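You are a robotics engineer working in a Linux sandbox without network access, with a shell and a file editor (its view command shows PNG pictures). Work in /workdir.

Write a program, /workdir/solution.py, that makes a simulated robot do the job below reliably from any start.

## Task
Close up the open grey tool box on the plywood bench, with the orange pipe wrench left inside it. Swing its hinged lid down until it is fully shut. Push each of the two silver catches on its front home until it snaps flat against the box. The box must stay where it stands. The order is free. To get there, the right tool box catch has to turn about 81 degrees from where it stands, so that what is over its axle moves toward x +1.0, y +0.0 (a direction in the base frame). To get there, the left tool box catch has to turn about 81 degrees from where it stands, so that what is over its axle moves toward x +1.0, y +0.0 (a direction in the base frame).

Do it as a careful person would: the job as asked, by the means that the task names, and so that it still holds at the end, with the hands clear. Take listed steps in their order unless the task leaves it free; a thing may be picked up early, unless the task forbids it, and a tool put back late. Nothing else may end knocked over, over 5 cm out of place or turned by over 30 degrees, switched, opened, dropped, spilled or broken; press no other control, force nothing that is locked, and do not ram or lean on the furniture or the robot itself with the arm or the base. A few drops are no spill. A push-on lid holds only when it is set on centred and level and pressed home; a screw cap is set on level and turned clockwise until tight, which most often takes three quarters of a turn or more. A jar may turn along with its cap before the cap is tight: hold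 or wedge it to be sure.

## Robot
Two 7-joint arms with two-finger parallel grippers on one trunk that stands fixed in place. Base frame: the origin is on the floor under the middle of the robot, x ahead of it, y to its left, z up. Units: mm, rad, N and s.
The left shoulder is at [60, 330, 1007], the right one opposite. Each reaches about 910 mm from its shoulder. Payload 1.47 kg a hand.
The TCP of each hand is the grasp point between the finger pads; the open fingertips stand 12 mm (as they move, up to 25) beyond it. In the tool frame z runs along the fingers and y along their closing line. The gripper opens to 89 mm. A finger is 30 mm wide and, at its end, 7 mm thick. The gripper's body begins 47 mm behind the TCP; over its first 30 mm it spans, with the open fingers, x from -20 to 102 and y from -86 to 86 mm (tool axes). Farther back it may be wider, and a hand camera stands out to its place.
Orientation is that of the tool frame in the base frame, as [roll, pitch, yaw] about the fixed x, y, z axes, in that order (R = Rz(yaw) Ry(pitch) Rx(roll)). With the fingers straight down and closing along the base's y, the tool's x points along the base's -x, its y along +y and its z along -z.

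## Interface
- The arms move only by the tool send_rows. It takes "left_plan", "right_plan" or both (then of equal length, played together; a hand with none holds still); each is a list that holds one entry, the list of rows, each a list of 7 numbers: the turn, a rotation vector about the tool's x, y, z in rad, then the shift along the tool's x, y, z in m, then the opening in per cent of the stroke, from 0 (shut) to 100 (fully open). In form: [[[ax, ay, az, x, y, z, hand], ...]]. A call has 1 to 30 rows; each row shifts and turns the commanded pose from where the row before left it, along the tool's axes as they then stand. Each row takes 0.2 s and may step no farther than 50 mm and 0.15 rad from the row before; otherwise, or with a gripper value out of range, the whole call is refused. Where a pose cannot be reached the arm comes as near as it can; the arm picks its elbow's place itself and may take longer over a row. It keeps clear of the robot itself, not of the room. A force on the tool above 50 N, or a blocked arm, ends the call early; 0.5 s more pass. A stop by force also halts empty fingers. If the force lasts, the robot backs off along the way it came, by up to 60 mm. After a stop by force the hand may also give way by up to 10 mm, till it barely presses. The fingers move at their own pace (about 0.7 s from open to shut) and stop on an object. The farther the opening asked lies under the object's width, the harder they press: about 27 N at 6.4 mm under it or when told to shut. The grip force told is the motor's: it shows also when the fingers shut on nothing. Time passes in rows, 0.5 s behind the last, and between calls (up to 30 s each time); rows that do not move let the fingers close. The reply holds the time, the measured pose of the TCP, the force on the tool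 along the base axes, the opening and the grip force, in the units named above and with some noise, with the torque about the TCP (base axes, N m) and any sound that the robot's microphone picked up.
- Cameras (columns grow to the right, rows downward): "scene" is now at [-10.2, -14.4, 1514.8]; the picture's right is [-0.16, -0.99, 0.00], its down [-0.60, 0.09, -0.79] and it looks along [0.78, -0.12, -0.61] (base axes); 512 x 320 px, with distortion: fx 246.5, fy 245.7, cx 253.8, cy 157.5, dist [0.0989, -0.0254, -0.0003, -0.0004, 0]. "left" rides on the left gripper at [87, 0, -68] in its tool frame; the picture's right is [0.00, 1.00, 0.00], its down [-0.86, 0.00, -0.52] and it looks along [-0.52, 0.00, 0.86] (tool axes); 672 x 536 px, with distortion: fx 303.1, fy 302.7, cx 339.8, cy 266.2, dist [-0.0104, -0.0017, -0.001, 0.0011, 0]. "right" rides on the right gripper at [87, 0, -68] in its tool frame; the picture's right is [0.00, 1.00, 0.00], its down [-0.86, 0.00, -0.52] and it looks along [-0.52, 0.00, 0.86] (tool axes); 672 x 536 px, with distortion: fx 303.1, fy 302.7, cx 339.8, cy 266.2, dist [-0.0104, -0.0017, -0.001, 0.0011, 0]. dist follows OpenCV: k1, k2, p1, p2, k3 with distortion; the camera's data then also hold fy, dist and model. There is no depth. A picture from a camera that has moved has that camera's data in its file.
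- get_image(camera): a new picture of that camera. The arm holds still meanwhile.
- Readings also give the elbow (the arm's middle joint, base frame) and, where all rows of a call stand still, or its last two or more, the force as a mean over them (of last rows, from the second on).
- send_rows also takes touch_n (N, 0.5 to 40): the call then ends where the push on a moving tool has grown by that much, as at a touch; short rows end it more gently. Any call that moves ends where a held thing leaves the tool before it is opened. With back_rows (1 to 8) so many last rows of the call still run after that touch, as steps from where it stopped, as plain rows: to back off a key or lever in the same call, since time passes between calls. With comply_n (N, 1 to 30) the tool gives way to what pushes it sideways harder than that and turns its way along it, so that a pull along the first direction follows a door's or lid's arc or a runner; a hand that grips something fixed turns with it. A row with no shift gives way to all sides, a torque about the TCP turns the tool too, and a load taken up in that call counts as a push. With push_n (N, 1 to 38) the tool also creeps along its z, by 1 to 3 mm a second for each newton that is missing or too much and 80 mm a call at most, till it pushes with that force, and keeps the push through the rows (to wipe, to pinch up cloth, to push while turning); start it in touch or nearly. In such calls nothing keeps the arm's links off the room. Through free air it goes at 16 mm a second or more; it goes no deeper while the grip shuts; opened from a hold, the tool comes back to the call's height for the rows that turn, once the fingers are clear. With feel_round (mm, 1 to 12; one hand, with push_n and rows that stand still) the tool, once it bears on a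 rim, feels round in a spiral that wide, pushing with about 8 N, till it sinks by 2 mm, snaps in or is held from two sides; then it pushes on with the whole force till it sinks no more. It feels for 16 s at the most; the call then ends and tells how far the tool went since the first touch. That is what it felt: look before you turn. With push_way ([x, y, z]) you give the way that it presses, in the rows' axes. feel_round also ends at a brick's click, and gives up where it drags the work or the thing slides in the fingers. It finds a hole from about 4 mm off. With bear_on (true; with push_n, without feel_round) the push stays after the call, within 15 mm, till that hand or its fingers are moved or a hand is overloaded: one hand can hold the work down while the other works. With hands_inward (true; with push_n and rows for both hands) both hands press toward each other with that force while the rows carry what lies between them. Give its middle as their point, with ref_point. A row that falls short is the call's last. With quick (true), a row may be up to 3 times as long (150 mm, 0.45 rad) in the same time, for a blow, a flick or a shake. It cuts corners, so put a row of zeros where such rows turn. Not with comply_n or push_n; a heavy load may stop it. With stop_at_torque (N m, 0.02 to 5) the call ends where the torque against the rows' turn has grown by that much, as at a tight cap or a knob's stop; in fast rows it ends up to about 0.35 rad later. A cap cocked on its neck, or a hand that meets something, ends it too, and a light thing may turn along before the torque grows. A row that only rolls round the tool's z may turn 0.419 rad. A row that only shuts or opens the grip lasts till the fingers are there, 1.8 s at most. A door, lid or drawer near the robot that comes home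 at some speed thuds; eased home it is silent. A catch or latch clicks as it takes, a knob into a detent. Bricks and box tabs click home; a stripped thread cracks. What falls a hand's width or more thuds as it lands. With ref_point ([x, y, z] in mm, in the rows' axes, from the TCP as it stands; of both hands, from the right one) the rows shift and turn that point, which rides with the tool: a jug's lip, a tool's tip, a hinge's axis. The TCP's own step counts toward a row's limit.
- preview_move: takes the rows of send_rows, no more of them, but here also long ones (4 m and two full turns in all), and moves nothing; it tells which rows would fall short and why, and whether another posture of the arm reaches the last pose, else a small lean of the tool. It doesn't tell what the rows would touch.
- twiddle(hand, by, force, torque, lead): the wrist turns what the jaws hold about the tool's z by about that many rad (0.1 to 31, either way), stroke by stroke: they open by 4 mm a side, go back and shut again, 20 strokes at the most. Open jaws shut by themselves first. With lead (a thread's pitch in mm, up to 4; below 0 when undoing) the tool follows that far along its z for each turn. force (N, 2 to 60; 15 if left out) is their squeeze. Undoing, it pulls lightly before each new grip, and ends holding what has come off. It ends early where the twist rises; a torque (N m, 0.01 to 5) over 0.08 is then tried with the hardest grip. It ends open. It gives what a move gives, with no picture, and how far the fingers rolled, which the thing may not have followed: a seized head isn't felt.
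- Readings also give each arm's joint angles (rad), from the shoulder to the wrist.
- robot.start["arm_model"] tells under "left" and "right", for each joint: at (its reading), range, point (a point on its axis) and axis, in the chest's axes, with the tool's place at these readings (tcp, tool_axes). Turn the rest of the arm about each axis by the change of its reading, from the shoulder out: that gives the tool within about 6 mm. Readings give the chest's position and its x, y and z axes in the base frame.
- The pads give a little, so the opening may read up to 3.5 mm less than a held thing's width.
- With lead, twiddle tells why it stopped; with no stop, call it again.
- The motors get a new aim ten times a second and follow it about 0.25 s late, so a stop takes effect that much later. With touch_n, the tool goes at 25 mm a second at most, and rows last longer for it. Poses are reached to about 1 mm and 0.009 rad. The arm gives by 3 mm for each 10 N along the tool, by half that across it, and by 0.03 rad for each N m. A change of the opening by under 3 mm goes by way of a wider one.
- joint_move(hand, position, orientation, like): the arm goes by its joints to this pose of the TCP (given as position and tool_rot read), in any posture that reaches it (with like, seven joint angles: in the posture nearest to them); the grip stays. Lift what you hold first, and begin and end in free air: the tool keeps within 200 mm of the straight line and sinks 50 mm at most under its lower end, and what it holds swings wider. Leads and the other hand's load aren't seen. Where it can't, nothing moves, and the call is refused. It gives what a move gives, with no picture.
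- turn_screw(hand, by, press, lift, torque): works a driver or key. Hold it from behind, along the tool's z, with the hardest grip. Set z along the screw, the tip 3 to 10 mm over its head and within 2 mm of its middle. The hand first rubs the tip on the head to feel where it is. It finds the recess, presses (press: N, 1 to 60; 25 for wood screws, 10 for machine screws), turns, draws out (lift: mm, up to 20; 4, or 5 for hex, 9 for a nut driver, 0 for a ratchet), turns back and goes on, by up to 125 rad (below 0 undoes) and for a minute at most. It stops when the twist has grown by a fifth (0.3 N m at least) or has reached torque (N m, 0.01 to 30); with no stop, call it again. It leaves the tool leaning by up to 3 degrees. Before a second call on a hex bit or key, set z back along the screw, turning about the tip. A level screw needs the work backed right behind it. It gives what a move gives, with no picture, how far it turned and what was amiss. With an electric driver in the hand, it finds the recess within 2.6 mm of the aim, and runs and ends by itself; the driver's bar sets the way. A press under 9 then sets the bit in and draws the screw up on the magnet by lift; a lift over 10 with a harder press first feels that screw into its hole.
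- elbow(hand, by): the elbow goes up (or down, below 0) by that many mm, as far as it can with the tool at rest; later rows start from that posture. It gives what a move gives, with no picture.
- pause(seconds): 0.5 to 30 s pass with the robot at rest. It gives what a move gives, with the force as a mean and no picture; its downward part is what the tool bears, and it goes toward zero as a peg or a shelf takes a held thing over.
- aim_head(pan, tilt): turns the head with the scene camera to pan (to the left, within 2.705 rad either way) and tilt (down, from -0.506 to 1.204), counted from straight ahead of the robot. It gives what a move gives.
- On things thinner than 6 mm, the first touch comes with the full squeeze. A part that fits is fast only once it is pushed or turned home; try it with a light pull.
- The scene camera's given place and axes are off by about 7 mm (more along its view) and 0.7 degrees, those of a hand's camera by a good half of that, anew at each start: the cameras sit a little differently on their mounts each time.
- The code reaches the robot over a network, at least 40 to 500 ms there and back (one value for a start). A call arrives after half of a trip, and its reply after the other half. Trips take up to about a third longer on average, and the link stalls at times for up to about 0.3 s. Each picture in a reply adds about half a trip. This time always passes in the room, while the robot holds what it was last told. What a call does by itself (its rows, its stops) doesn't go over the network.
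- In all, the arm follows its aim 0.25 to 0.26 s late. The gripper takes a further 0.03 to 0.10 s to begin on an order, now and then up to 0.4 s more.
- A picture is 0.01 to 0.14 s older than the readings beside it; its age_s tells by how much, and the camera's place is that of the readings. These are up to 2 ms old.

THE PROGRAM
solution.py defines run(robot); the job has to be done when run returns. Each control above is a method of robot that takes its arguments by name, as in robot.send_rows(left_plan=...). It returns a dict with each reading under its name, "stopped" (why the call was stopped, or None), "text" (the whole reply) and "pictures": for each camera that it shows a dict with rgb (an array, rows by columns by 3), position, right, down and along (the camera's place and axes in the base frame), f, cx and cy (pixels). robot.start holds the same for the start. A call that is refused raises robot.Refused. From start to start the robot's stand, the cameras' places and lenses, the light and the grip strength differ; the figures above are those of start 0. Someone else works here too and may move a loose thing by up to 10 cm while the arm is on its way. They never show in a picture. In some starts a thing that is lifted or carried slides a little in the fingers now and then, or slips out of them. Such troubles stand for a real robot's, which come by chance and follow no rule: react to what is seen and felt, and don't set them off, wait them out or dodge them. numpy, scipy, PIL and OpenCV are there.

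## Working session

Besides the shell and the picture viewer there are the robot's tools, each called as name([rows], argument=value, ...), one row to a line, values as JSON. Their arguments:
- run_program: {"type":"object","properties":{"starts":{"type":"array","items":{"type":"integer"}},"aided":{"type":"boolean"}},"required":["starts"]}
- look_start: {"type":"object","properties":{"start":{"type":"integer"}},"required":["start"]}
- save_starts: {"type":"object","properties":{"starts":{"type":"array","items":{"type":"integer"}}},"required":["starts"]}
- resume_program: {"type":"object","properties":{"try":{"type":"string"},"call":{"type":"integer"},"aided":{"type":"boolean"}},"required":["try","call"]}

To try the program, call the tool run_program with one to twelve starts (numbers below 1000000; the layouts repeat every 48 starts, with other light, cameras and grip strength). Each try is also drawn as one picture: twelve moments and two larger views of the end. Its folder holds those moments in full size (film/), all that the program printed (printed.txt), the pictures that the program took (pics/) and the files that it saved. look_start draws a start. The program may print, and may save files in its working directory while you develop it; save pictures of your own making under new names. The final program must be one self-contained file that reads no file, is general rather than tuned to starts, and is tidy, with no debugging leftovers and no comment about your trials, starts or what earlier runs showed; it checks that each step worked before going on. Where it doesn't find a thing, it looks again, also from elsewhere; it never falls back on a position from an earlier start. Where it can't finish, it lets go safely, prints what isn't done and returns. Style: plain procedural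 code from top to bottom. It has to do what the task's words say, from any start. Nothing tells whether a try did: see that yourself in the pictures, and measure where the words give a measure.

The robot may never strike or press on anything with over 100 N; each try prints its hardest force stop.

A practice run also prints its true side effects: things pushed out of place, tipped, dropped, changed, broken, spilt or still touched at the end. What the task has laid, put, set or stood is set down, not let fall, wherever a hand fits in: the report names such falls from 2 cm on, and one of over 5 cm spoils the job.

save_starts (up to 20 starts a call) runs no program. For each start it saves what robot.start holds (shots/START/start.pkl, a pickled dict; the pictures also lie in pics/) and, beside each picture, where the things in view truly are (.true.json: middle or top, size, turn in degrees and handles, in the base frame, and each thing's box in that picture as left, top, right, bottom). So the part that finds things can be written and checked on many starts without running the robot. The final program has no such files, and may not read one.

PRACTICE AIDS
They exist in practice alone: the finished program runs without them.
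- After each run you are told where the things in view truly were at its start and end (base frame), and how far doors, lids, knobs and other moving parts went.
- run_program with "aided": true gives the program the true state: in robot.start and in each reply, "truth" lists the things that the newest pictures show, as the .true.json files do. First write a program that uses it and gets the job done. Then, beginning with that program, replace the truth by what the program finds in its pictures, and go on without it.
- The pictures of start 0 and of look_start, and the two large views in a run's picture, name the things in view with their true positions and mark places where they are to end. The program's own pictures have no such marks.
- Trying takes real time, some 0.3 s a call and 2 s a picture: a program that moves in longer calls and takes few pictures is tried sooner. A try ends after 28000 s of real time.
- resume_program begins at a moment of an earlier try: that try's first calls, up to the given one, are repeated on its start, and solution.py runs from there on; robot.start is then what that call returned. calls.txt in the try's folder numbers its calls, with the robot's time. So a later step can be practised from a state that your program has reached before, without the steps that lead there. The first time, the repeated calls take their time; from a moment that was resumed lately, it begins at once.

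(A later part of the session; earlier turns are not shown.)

View /workdir/m.png

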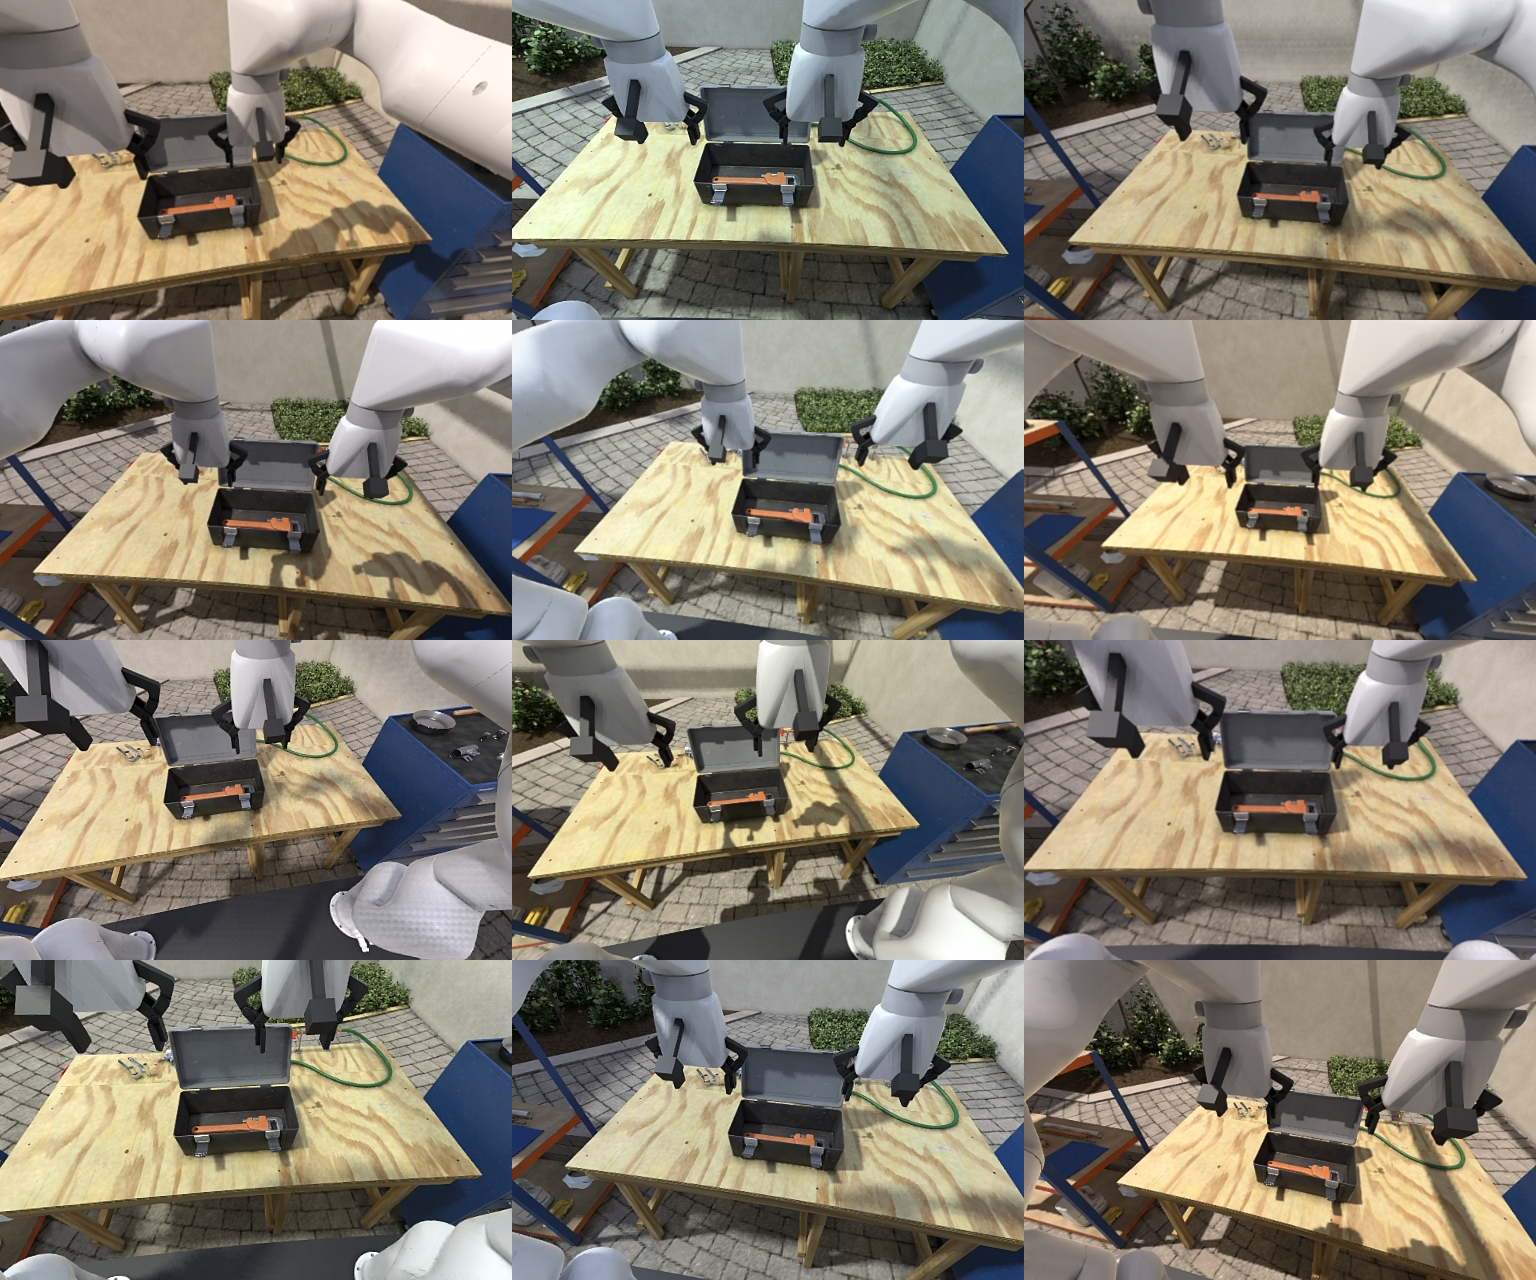

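```bash
cd /workdir; cat > lib.py <<'E'
import numpy as np, cv2
from scipy.spatial.transform import Rotation as Rot

def pose(r, hand):
    return np.array(r[hand+'_position'], float), Rot.from_euler('xyz', r[hand+'_tool_rot']).as_matrix()

def rows_to(p, R, p1, R1, grip, step=40.0, turn=0.12):
    rv = Rot.from_matrix(R.T @ R1).as_rotvec()
    n = int(max(1, np.ceil(np.linalg.norm(p1-p)/step), np.ceil(np.linalg.norm(rv)/turn)))
    rows=[]
    for i in range(n):
        Ri = R @ Rot.from_rotvec(rv*i/n).as_matrix()
        rows.append([*(rv/n), *(Ri.T@(p1-p)/n/1000), grip])
    return [[float(v) for v in r] for r in rows]

def frame(z, x):
    z=np.array(z,float); z/=np.linalg.norm(z)
    x=np.array(x,float); x-=z*(x@z); x/=np.linalg.norm(x)
    return np.column_stack([x,np.cross(z,x),z])

def go(robot, r, hand, p1, R1, grip, **kw):
    p,R=pose(r,hand)
    rows=rows_to(p,R,np.array(p1,float),R1,grip, kw.pop('step',40.0))
    for i in range(0,len(rows),30):
        r=robot.send_rows(**{hand+'_plan':[rows[i:i+30]]},**kw)
        if r['stopped']: print('STOP',r['stopped']); break
    print(hand,'want',np.round(p1),'got',r[hand+'_position'],r[hand+'_tool_rot'],r[hand+'_joint angles'],r[hand+'_elbow'])
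    return r
E
cat lib.py > solution.py; cat >> solution.py <<'E'

import pickle
def pitch(a):
    a=np.radians(a)
    return frame([np.sin(a),0,-np.cos(a)],[-np.cos(a),0,-np.sin(a)])
def run(robot):
    r=robot.start
    shots=[]
    def snap(c):
        q=robot.get_image(camera=c); shots.append((c,q['pictures'][c])); return q
    r=go(robot,r,'left',[300,330,1250],pitch(0),100)
    print(r['text']); print(r.keys(), r['pictures'].keys())
    r=go(robot,r,'right',[450,10,1150],pitch(0),100); snap('right')
    r=go(robot,r,'right',[400,10,1020],pitch(0),100); snap('right')
    r=go(robot,r,'right',[400,-102,950],pitch(0),100); snap('right')
    r=go(robot,r,'right',[330,-102,900],pitch(30),100); snap('right')
    r=go(robot,r,'right',[400,-300,1000],frame([0,.5,-.87],[0,-1,0]),100); snap('right')
    r=go(robot,r,'right',[440,-240,900],frame([0,.7,-.7],[0,-1,0]),100); snap('right')
    r=go(robot,r,'right',[620,-330,1000],frame([0,.7,-.7],[0,-1,0]),100); snap('right')
    q=snap('scene'); print(q['text'])
    pickle.dump(shots,open('shots.pkl','wb'))
E
```

```text
(no output)
```

run_program(starts=[3], aided=true)

```text
start 3: the program ran to its end; ended at 13 s after 16 calls; force stops 0; side effects: none; picture: runs/003_start3/film.png
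truly, at the start (base frame, mm): tool box lid middle [774.0, 10.0, 979.0], turned to 105.0 degrees (shut 0.0, open 105.0); right tool box catch middle [463.0, -102.0, 858.0], turned to 72.7 degrees (shut 0.0, open 110.0); left tool box catch middle [463.0, 122.0, 858.0], turned to 72.7 degrees (shut 0.0, open 110.0)
truly, at the end (base frame, mm): tool box lid middle [774.0, 10.0, 979.0], turned to 105.0 degrees (shut 0.0, open 105.0); right tool box catch middle [463.0, -102.0, 858.0], turned to 72.7 degrees (shut 0.0, open 110.0); left tool box catch middle [463.0, 122.0, 858.0], turned to 72.7 degrees (shut 0.0, open 110.0); pipe wrench middle [600.0, 10.0, 779.0], turned -90.0 degrees; tool box middle [600.0, 10.0, 821.0], turned -90.0 degrees
truly, parts that move: tool box lid turns from 0 (shut) to 105 (open) degrees: 105 at the start, 105 to 105 on the way, 105 at the end; right tool box catch turns from 0 (shut) to 110 (open) degrees: 72.7 at the start, 72.7 to 72.7 on the way, 72.7 at the end; left tool box catch turns from 0 (shut) to 110 (open) degrees: 72.7 at the start, 72.7 to 72.7 on the way, 72.7 at the end
left want [ 300  330 1250] got [300.5, 330.6, 1249.2] [-3.14, 0.0, 3.139] [0.955, -0.698, -0.415, 1.689, -0.3, 2.084, -2.665] [-11.3, 467.6, 1263.5]
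time: 1.9
left_position: [300.5, 330.6, 1249.2]
left_tool_rot: [-3.14, 0.0, 3.139]
left_ft_force: [-0.1, 0.0, -0.7]
left_torque: [0.02, -0.01, 0.03]
left_opening: 88.8
left_grasp_force: 0.1
left_joint angles: [0.955, -0.698, -0.415, 1.689, -0.3, 2.084, -2.665]
left_elbow: [-11.3, 467.6, 1263.5]
right_position: [359.0, -156.6, 1208.4]
right_tool_rot: [-3.142, 0.0, 3.141]
right_ft_force: [-0.6, 0.8, -0.6]
right_torque: [0.01, 0.0, 0.0]
right_opening: 88.7
right_grasp_force: 0.0
right_joint angles: [1.148, -0.38, -0.435, 1.667, -0.162, 1.82, -2.44]
right_elbow: [56.0, -399.5, 1294.0]
left joints allow a turn about the tool's z of: [1.396, -6.283]
chest position: [-0.1, -0.0, 1007.0]
chest axes: [[1.0, 0.0, 0.0], [0.0, 1.0, 0.0001], [0.0, -0.0001, 1.0]]
head pan, tilt: [0.068, 0.672]
dict_keys(['stopped', 'text', 'time', 'left_position', 'left_tool_rot', 'left_ft_force', 'left_torque', 'left_opening', 'left_grasp_force', 'left_joint angles', 'left_elbow', 'right_position', 'right_tool_rot', 'right_ft_force', 'right_torque', 'right_opening', 'right_grasp_force', 'right_joint angles', 'right_elbow', "left joints allow a turn about the tool's z of", 'chest position', 'chest axes', 'head pan, tilt', 'truth', 'pictures']) dict_keys([])
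right want [ 450   10 1150] got [451.2, 10.6, 1149.6] [-3.14, 0.0, 3.14] [1.105, 0.225, -0.476, 1.26, 0.103, 1.682, -2.491] [130.5, -244.2, 1282.2]
right want [ 400   10 1020] got [398.8, 9.7, 1019.8] [-3.142, 0.002, 3.141] [1.176, 0.005, -0.389, 1.883, 0.0, 1.253, -2.354] [97.3, -293.1, 1298.8]
right want [ 400 -102  950] got [400.4, -101.8, 950.7] [3.14, 0.0, -3.14] [1.147, -0.209, -0.529, 2.281, -0.12, 1.044, -2.456] [77.2, -355.8, 1302.6]
right want [ 330 -102  900] got [329.9, -101.7, 900.8] [-3.14, 0.518, -3.138] [0.941, -0.504, -0.103, 2.826, -0.81, 0.611, -1.674] [9.7, -410.0, 1290.3]
right want [ 400 -300 1000] got [376.2, -235.6, 968.4] [-3.134, 0.518, -2.079] [1.653, -2.019, -0.934, 2.674, -1.258, 1.733, -3.06] [123.4, -604.8, 907.3]
right want [ 440 -240  900] got [377.0, -234.5, 968.3] [-3.136, 0.52, -2.079] [1.656, -2.016, -0.937, 2.672, -1.26, 1.73, -3.06] [124.6, -605.0, 908.6]
right want [ 620 -330 1000] got [378.9, -234.4, 969.1] [-3.136, 0.52, -2.077] [1.662, -2.011, -0.937, 2.665, -1.262, 1.728, -3.06] [126.5, -603.0, 908.6]
taken
```

```bash
cd /workdir; ls -R runs/003_start3; cat runs/003_start3/calls.txt | cut -c1-200; python3 - <<'E'
import cv2,glob,numpy as np
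f=sorted(glob.glob('/workdir/runs/003_start3/pics/*right.png'))
print(f)
ims=[cv2.imread(x) for x in f]
ims=ims[-7:-1]
cv2.imwrite('/workdir/m.png',np.vstack([np.hstack(ims[i*2:i*2+2]) for i in range(3)]))
E
```

```text
runs/003_start3:
calls.txt
film
film.png
pics
printed.txt
shots.pkl
solution.py

runs/003_start3/film:
00_0s.png
01_0s.png
02_5s.png
03_5s.png
04_5s.png
05_11s.png
06_11s.png
07_13s.png
08_13s.png
09_13s.png
10_13s.png
11_13s.png

runs/003_start3/pics:
000_left.json
000_left.png
000_right.json
000_right.png
000_scene.json
000_scene.png
003_right.json
003_right.png
005_right.json
005_right.png
008_right.json
008_right.png
010_right.json
010_right.png
013_right.json
013_right.png
015_right.json
015_right.png
017_right.json
017_right.png
018_scene.json
018_scene.png
1 1.9 s send_rows
2 3.4 s send_rows
3 3.5 s get_image
4 4.9 s send_rows
5 5.0 s get_image
6 6.5 s send_rows
7 6.5 s get_image
8 8.3 s send_rows
9 8.4 s get_image
10 11.2 s send_rows
11 11.3 s get_image
12 12.1 s send_rows
13 12.1 s get_image
14 13.0 s send_rows
15 13.0 s get_image
16 13.2 s get_image
['/workdir/runs/003_start3/pics/000_right.png', '/workdir/runs/003_start3/pics/003_right.png', '/workdir/runs/003_start3/pics/005_right.png', '/workdir/runs/003_start3/pics/008_right.png', '/workdir/runs/003_start3/pics/010_right.png', '/workdir/runs/003_start3/pics/013_right.png', '/workdir/runs/003_start3/pics/015_right.png', '/workdir/runs/003_start3/pics/017_right.png']
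```

View /workdir/m.png

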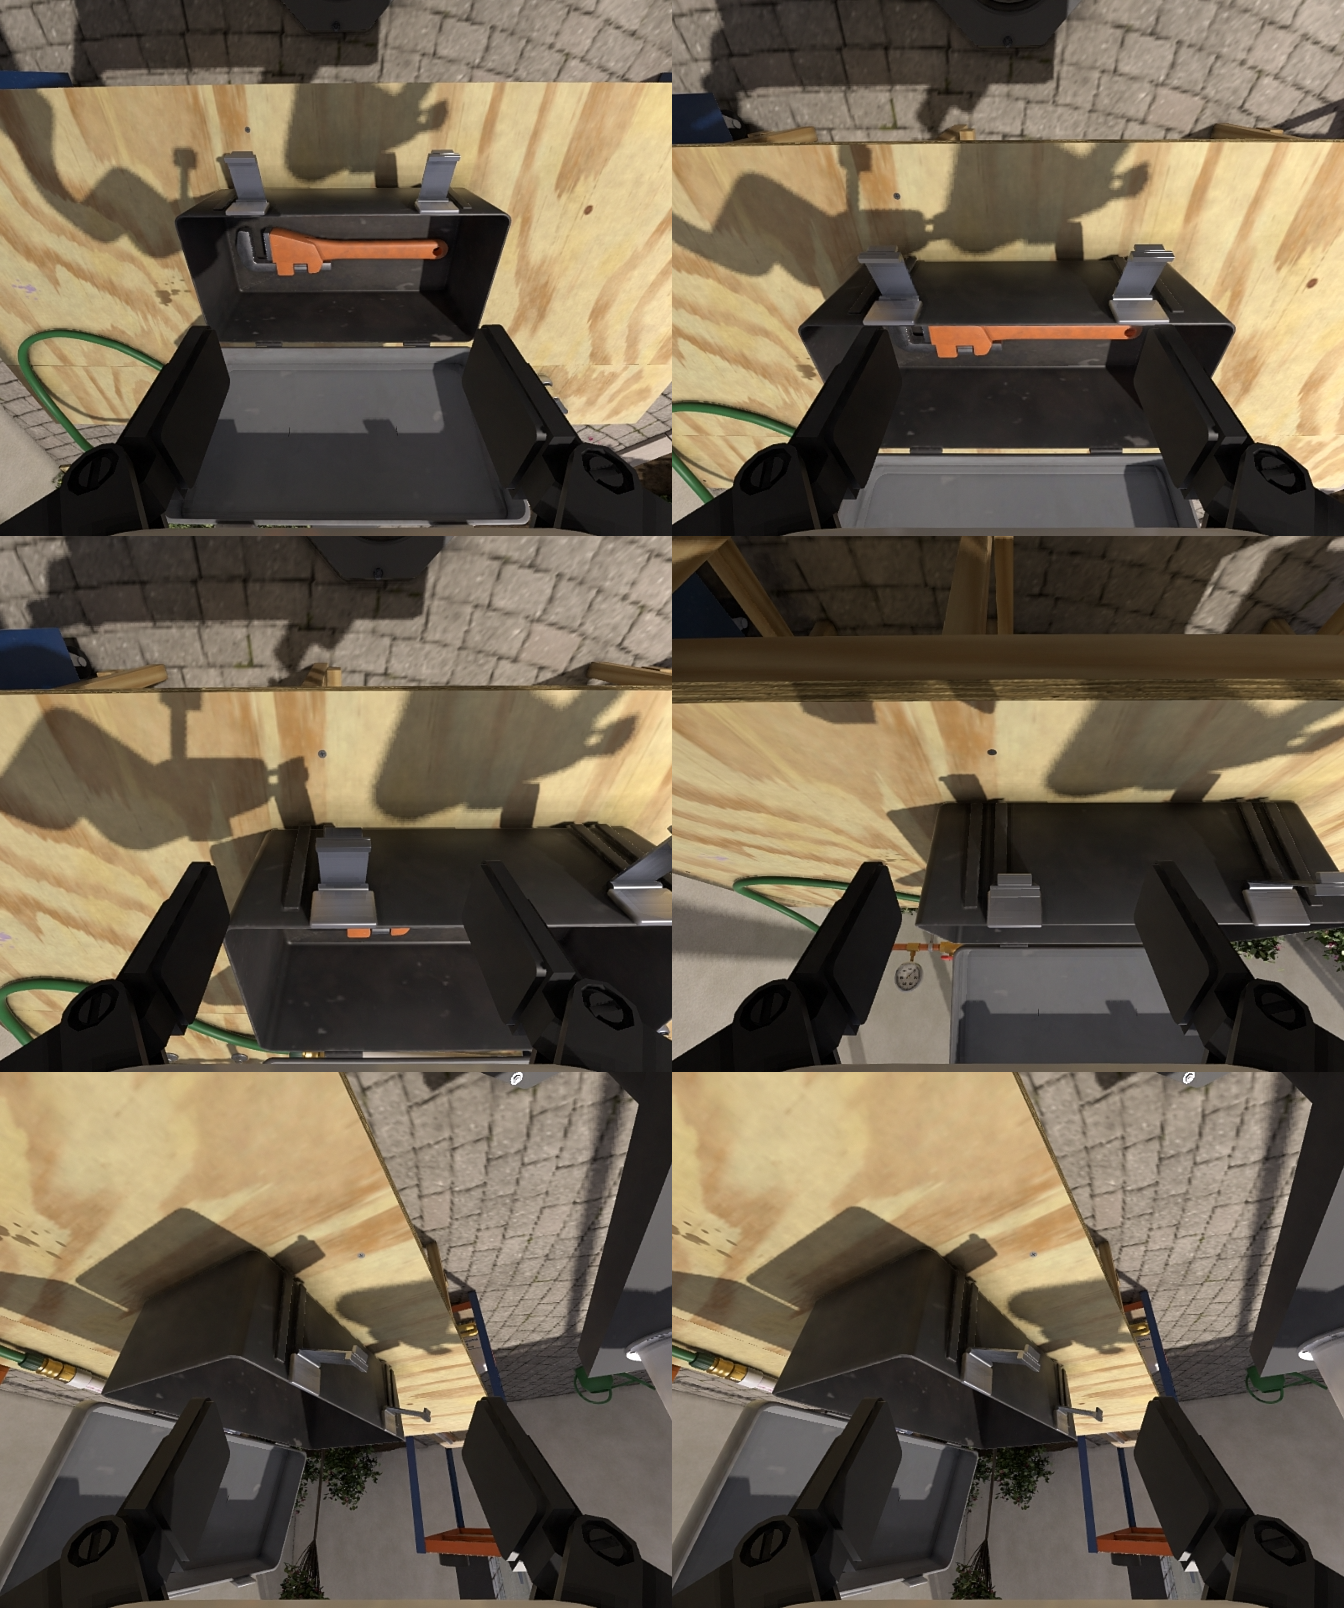

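View /workdir/runs/003_start3/film.png

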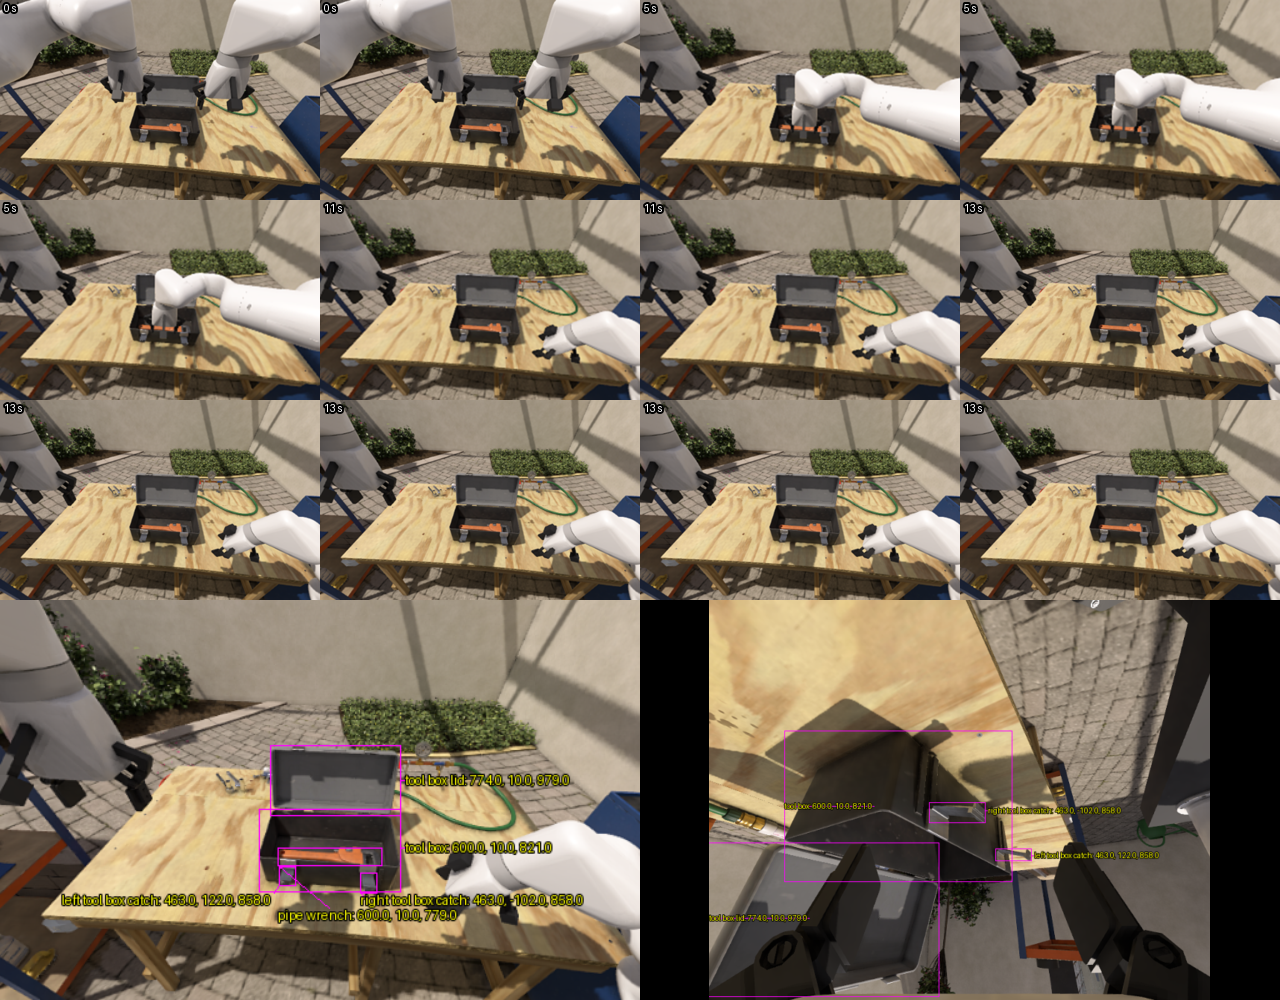

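```bash
cd /workdir; cat > kin.py <<'E'
import numpy as np, pickle
from scipy.spatial.transform import Rotation as Rot
from scipy.optimize import least_squares
from lib import frame
S=pickle.load(open('/workdir/shots/0/start.pkl','rb'))
M=S['arm_model']
def rod(a,t):
    K=np.array([[0,-a[2],a[1]],[a[2],0,-a[0]],[-a[1],a[0],0]])
    return np.eye(3)+np.sin(t)*K+(1-np.cos(t))*K@K
def fk(h,q,pts=False):
    m=M[h]; R=np.eye(3); t=np.zeros(3); P=[]
    for i in range(7):
        a=np.array(m['axis'][i]); a=a/np.linalg.norm(a); p=np.array(m['point'][i])
        P.append(R@p+t+[0,0,1007])
        Ri=rod(a,q[i]-m['at'][i])
        t=t+R@(p-Ri@p); R=R@Ri
    p=R@np.array(m['tcp'])+t+[0,0,1007]; Rt=R@np.array(m['tool_axes']).T
    return (p,Rt,P) if pts else (p,Rt)
def ik(h,p,R,q0,w=0.5):
    rg=np.array(M[h]['range'])
    def f(q):
        a,b=fk(h,q)
        return np.r_[a-p,200*Rot.from_matrix(b.T@R).as_rotvec(),w*(q-q0)]
    s=least_squares(f,np.clip(q0,rg[:,0]+.06,rg[:,1]-.06),bounds=(rg[:,0]+.05,rg[:,1]-.05))
    return s.x,np.linalg.norm(s.fun[:6])
if __name__=='__main__':
    np.set_printoptions(precision=2,suppress=True,linewidth=150)
    print(fk('right',[1.653, -2.019, -0.934, 2.674, -1.258, 1.733, -3.06],True))
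    print(fk('right',np.zeros(7),True))
    print(fk('left',np.zeros(7),True))
    for h in M: print(M[h]['range'])
E
python3 kin.py
```

```text
(array([ 376.26, -235.65,  968.71]), array([[-0.42, -0.87,  0.25],
       [-0.76,  0.49,  0.43],
       [-0.5 , -0.01, -0.87]]), [array([  60., -330., 1007.]), array([  60., -330., 1007.]), array([  81.68, -593.15,  880.03]), array([ 124.89, -603.15,  908.16]), array([ 288.7 , -402.57, 1145.26]), array([ 288.7 , -402.57, 1145.26]), array([ 339.2 , -300.2 , 1098.71])])
(array([ -41.09, -329.96, 1889.24]), array([[-1., -0., -0.],
       [ 0., -1.,  0.],
       [-0.,  0.,  1.]]), [array([  60., -330., 1007.]), array([  60., -330., 1007.]), array([  59.99, -329.98, 1299.98]), array([ 112.51, -330.  , 1299.98]), array([  35.02, -330.03, 1642.44]), array([  35.02, -330.03, 1642.44]), array([ -41.06, -329.98, 1739.44])])
(array([ -41.01,  330.01, 1889.35]), array([[-1., -0., -0.],
       [ 0., -1., -0.],
       [-0., -0.,  1.]]), [array([  60.,  330., 1007.]), array([  60.,  330., 1007.]), array([  59.99,  330.05, 1300.  ]), array([ 112.47,  329.95, 1299.99]), array([  34.99,  330.03, 1642.56]), array([  34.99,  330.03, 1642.56]), array([ -40.99,  330.02, 1739.55])])
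[[-3.05433, 3.05433], [-2.02458, 2.05949], [-3.05433, 3.05433], [-0.05236, 3.15905], [-3.05433, 3.05433], [-1.65806, 3.10669], [-3.05433, 3.05433]]
[[-3.05433, 3.05433], [-2.02458, 2.05949], [-3.05433, 3.05433], [-0.05236, 3.15905], [-3.05433, 3.05433], [-1.65806, 3.10669], [-3.05433, 3.05433]]
```

```bash
cd /workdir; cat > t1.py <<'E'
from kin import *
np.set_printoptions(precision=2,suppress=True,linewidth=150)
q0=np.array([0.5,-0.138,0.065,1.487,0.0,1.0,0.0])
for p,z,x in [([740,-330,1050],[.5,.87,0],[0,0,1]),([780,-330,1050],[.7,.7,0],[0,0,1]),([690,-300,1050],[.3,.87,0],[0,0,1]),([470,-230,900],[.3,.87,-.3],[0,0,1]),([430,-170,860],[.0,1,-.3],[0,0,1])]:
    q,e=ik('right',np.array(p),frame(z,x),q0); print(p,q,e,fk('right',q,True)[2][3])
E
python3 t1.py
```

```text
[740, -330, 1050] [-0.44  0.6   0.12  1.57  1.62  1.38 -2.17] 0.00542397631136394 [ 250.95 -412.64 1219.85]
[780, -330, 1050] [-0.23  0.54 -0.04  1.64  1.91  1.16 -2.25] 0.006865394524433798 [ 250.5  -376.06 1231.01]
[690, -300, 1050] [-0.46  0.56  0.13  1.63  1.51  1.54 -2.18] 0.004862561985412751 [ 242.27 -411.94 1227.59]
[470, -230, 900] [ 0.02  0.08 -0.31  2.53  1.46  1.3  -2.59] 0.006858208279282096 [ 134.82 -344.77 1294.71]
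[430, -170, 860] [-0.08  0.27 -0.09  2.44  1.31  1.4  -2.71] 0.006303924191795416 [ 188.08 -344.79 1275.27]
```

```bash
cd /workdir; cat >> lib.py <<'E'

def jump(robot, hand, p, R, like=None):
    kw = {} if like is None else {'like': list(map(float, like))}
    r=robot.joint_move(hand=hand, position=[float(v) for v in p], orientation=[float(v) for v in Rot.from_matrix(R).as_euler('xyz')], **kw)
    print(hand,'jump',np.round(p),'got',r[hand+'_position'],r[hand+'_tool_rot'],r[hand+'_joint angles'],r[hand+'_elbow'],r['stopped'],r['time'])
    return r
E
cat lib.py > solution.py; cat >> solution.py <<'E'

import pickle
def run(robot):
    r=robot.start
    shots=[]
    def snap(c):
        q=robot.get_image(camera=c); shots.append((c,q['pictures'][c])); return q
    r=jump(robot,'right',[600,-330,1150],frame([.5,.87,0],[0,0,1]),[-0.44,0.4,0.12,1.57,1.62,1.38,-2.17])
    r=go(robot,r,'right',[740,-330,1050],frame([.5,.87,0],[0,0,1]),100); snap('right')
    r=go(robot,r,'right',[800,-330,1020],frame([.4,.87,0],[0,0,1]),100); snap('right')
    r=go(robot,r,'right',[720,-270,920],frame([.2,.87,0],[0,0,1]),100); snap('right')
    r=go(robot,r,'right',[600,-300,1000],frame([.2,.87,0],[0,0,1]),100); snap('right')
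    r=go(robot,r,'right',[470,-230,900],frame([.1,.87,0],[0,0,1]),100); snap('right')
    r=go(robot,r,'right',[460,-200,850],frame([.0,.87,-.1],[0,0,1]),100); snap('right')
    pickle.dump(shots,open('shots.pkl','wb'))
    print(r['truth'])
E
cat > mont.py <<'E'
import cv2,glob,numpy as np,sys
f=sorted(glob.glob(sys.argv[1]+'/pics/*'+sys.argv[2]+'.png'))
f=[x for x in f if '/000_' not in x]
if len(sys.argv)>3: f=f[int(sys.argv[3]):int(sys.argv[4])]
print([x.split('/')[-1] for x in f])
ims=[cv2.resize(cv2.imread(x),(672,536)) if 'scene' not in x else cv2.copyMakeBorder(cv2.resize(cv2.imread(x),(672,420)),0,116,0,0,0) for x in f]
n=2 if len(ims)<=4 else 3
while len(ims)%n: ims.append(ims[0]*0)
cv2.imwrite('/workdir/m.png',np.vstack([np.hstack(ims[i:i+n]) for i in range(0,len(ims),n)]))
E
```

```text
(no output)
```

run_program(starts=[4], aided=true)

```text
start 4: the program ran to its end; ended at 14 s after 13 calls; force stops 0; side effects: tool box is still touched; picture: runs/004_start4/film.png
truly, at the start (base frame, mm): tool box lid middle [724.0, 10.0, 979.0], turned to 105.0 degrees (shut 0.0, open 105.0); right tool box catch middle [413.0, -102.0, 858.0], turned to 72.7 degrees (shut 0.0, open 110.0); left tool box catch middle [413.0, 122.0, 858.0], turned to 72.7 degrees (shut 0.0, open 110.0)
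truly, at the end (base frame, mm): tool box lid middle [724.0, 11.0, 979.0], turned to 105.0 degrees (shut 0.0, open 105.0); right tool box catch middle [412.0, -100.0, 858.0], turned to 72.8 degrees (shut 0.0, open 110.0); left tool box catch middle [413.0, 124.0, 858.0], turned to 72.7 degrees (shut 0.0, open 110.0); pipe wrench middle [550.0, 11.0, 779.0], turned -90.0 degrees; tool box middle [550.0, 11.0, 821.0], turned -90.0 degrees
truly, parts that move: tool box lid turns from 0 (shut) to 105 (open) degrees: 105 at the start, 105 to 105 on the way, 105 at the end; right tool box catch turns from 0 (shut) to 110 (open) degrees: 72.7 at the start, 72.7 to 72.8 on the way, 72.8 at the end; left tool box catch turns from 0 (shut) to 110 (open) degrees: 72.7 at the start, 72.7 to 72.7 on the way, 72.7 at the end; red supply valve lever turns from 0 (shut) to 90 (open) degrees: 0 at the start, 0 to 0 on the way, 0 at the end; blue bleed cock turns from 0 (shut) to 90 (open) degrees: 0 at the start, 0 to 0 on the way, 0 at the end; gauge needle turns from 0 (shut) to 270 (open) degrees: -0 at the start, -0 to -0 on the way, -0 at the end; hose connector release collar slides from 0 (shut) to 4 (open) mm: -0 at the start, -0 to -0 on the way, -0 at the end
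right jump [ 600 -330 1150] got [600.0, -330.5, 1150.2] [2.203, -1.566, 1.99] [-0.316, 0.059, -0.155, 2.046, 1.6, 1.532, -2.108] [122.4, -359.5, 1296.6] None 2.8
right want [ 740 -330 1050] got [740.4, -329.7, 1048.9] [-0.831, -1.567, -1.264] [-0.276, 0.599, -0.096, 1.571, 1.712, 1.464, -2.168] [262.0, -392.0, 1219.9]
right want [ 800 -330 1020] got [801.0, -329.9, 1018.6] [-2.133, -1.565, 0.133] [-0.286, 0.941, -0.079, 1.094, 1.669, 1.51, -2.03] [316.3, -408.6, 1140.4]
right want [ 720 -270  920] got [719.9, -270.6, 923.5] [1.039, -1.558, -2.839] [-0.267, 0.927, -0.045, 1.368, 1.559, 1.649, -2.307] [314.6, -401.4, 1143.0]
right want [ 600 -300 1000] got [601.2, -299.6, 999.8] [-1.714, -1.562, -0.082] [-0.312, 0.482, -0.138, 1.881, 1.464, 1.761, -2.367] [230.2, -391.8, 1243.1]
right want [ 470 -230  900] got [469.4, -230.9, 897.6] [2.508, -1.566, 2.089] [-0.276, 0.436, -0.115, 2.292, 1.344, 1.716, -2.752] [222.4, -382.3, 1252.0]
right want [ 460 -200  850] got [460.7, -200.8, 850.6] [-3.131, -1.463, 1.553] [-0.204, 0.51, -0.084, 2.251, 1.295, 1.606, -2.784] [242.3, -370.8, 1236.0]
[{'name': 'tool box lid', 'centre': [724.0, 11.0, 979.0], 'handles': [[717.0, 11.0, 1089.0]], 'moves': 'turns', 'axis': [0.0, 1.0, 0.0], 'pivot': [656.0, 11.0, 884.0], 'now': 105.0, 'shut_open': [0.0, 105.0]}, {'name': 'right tool box catch', 'centre': [412.0, -100.0, 858.0], 'handles': [[383.0, -100.0, 860.0]], 'moves': 'turns', 'axis': [0.0, -1.0, 0.0], 'pivot': [442.0, -100.0, 852.0], 'now': 72.8, 'shut_open': [0.0, 110.0]}, {'name': 'left tool box catch', 'centre': [413.0, 124.0, 858.0], 'handles': [[384.0, 124.0, 860.0]], 'moves': 'turns', 'axis': [0.0, -1.0, 0.0], 'pivot': [443.0, 124.0, 852.0], 'now': 72.7, 'shut_open': [0.0, 110.0]}, {'name': 'pipe wrench', 'centre': [550.0, 11.0, 779.0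], 'size': [338.0, 79.0, 30.0], 'yaw': -90.0, 'tilt': 0, 'foot_top_z': [764.0, 794.0], 'handles': [[548.0, 71.0, 779.0]]}, {'name': 'tool box', 'centre': [550.0, 11.0, 821.0], 'size': [400.0, 208.0, 123.0], 'yaw': -90.0, 'tilt': 0, 'foot_top_z': [760.0, 883.0]}]
```

```bash
cd /workdir; python3 mont.py $(ls -d runs/* | tail -1) right
```

```text
['004_right.png', '006_right.png', '008_right.png', '011_right.png', '013_right.png', '015_right.png']
```

View /workdir/m.png

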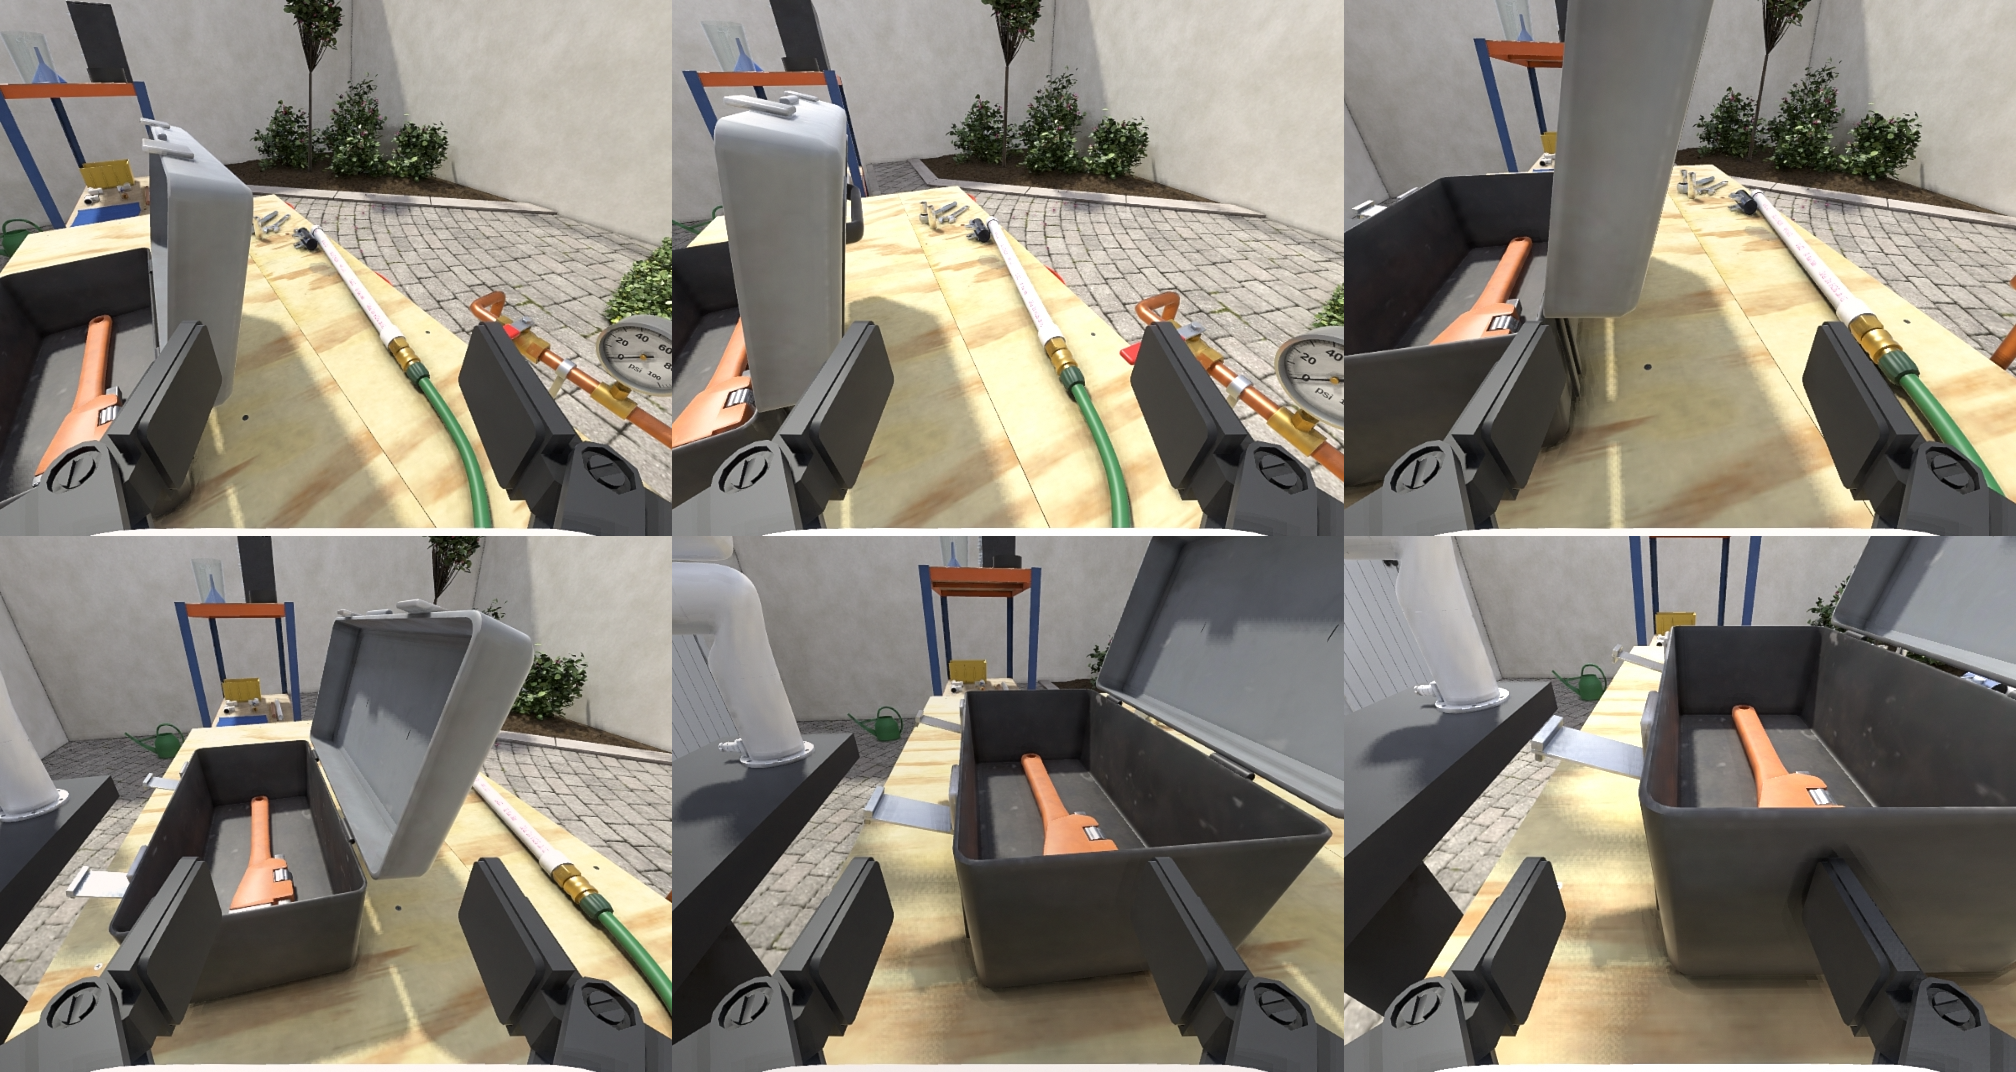

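```bash
cd /workdir; cat > zoom.py <<'E'
import cv2,numpy as np,sys
def crop(f,x0,y0,w,h,s):
    im=cv2.imread(f)[y0:y0+h,x0:x0+w]
    im=cv2.resize(im,None,fx=s,fy=s,interpolation=cv2.INTER_CUBIC)
    for x in range((x0//20+1)*20,x0+w,20):
        X=int((x-x0+.5)*s); cv2.line(im,(X,0),(X,8),(0,0,255)); cv2.putText(im,str(x),(X-12,20),0,.4,(0,0,255))
    for y in range((y0//20+1)*20,y0+h,20):
        Y=int((y-y0+.5)*s); cv2.line(im,(0,Y),(8,Y),(0,0,255)); cv2.putText(im,str(y),(10,Y+4),0,.4,(0,0,255))
    return im
if __name__=='__main__':
    d='runs/004_start4/pics/'
    a=[crop(d+'004_right.png',120,100,160,120,5),crop(d+'006_right.png',35,75,160,120,5),crop(d+'011_right.png',380,45,160,120,5),crop(d+'015_right.png',170,140,160,120,5)]
    cv2.imwrite('m.png',np.vstack([np.hstack(a[:2]),np.hstack(a[2:])]))
E
python3 zoom.py
```

```text
(no output)
```

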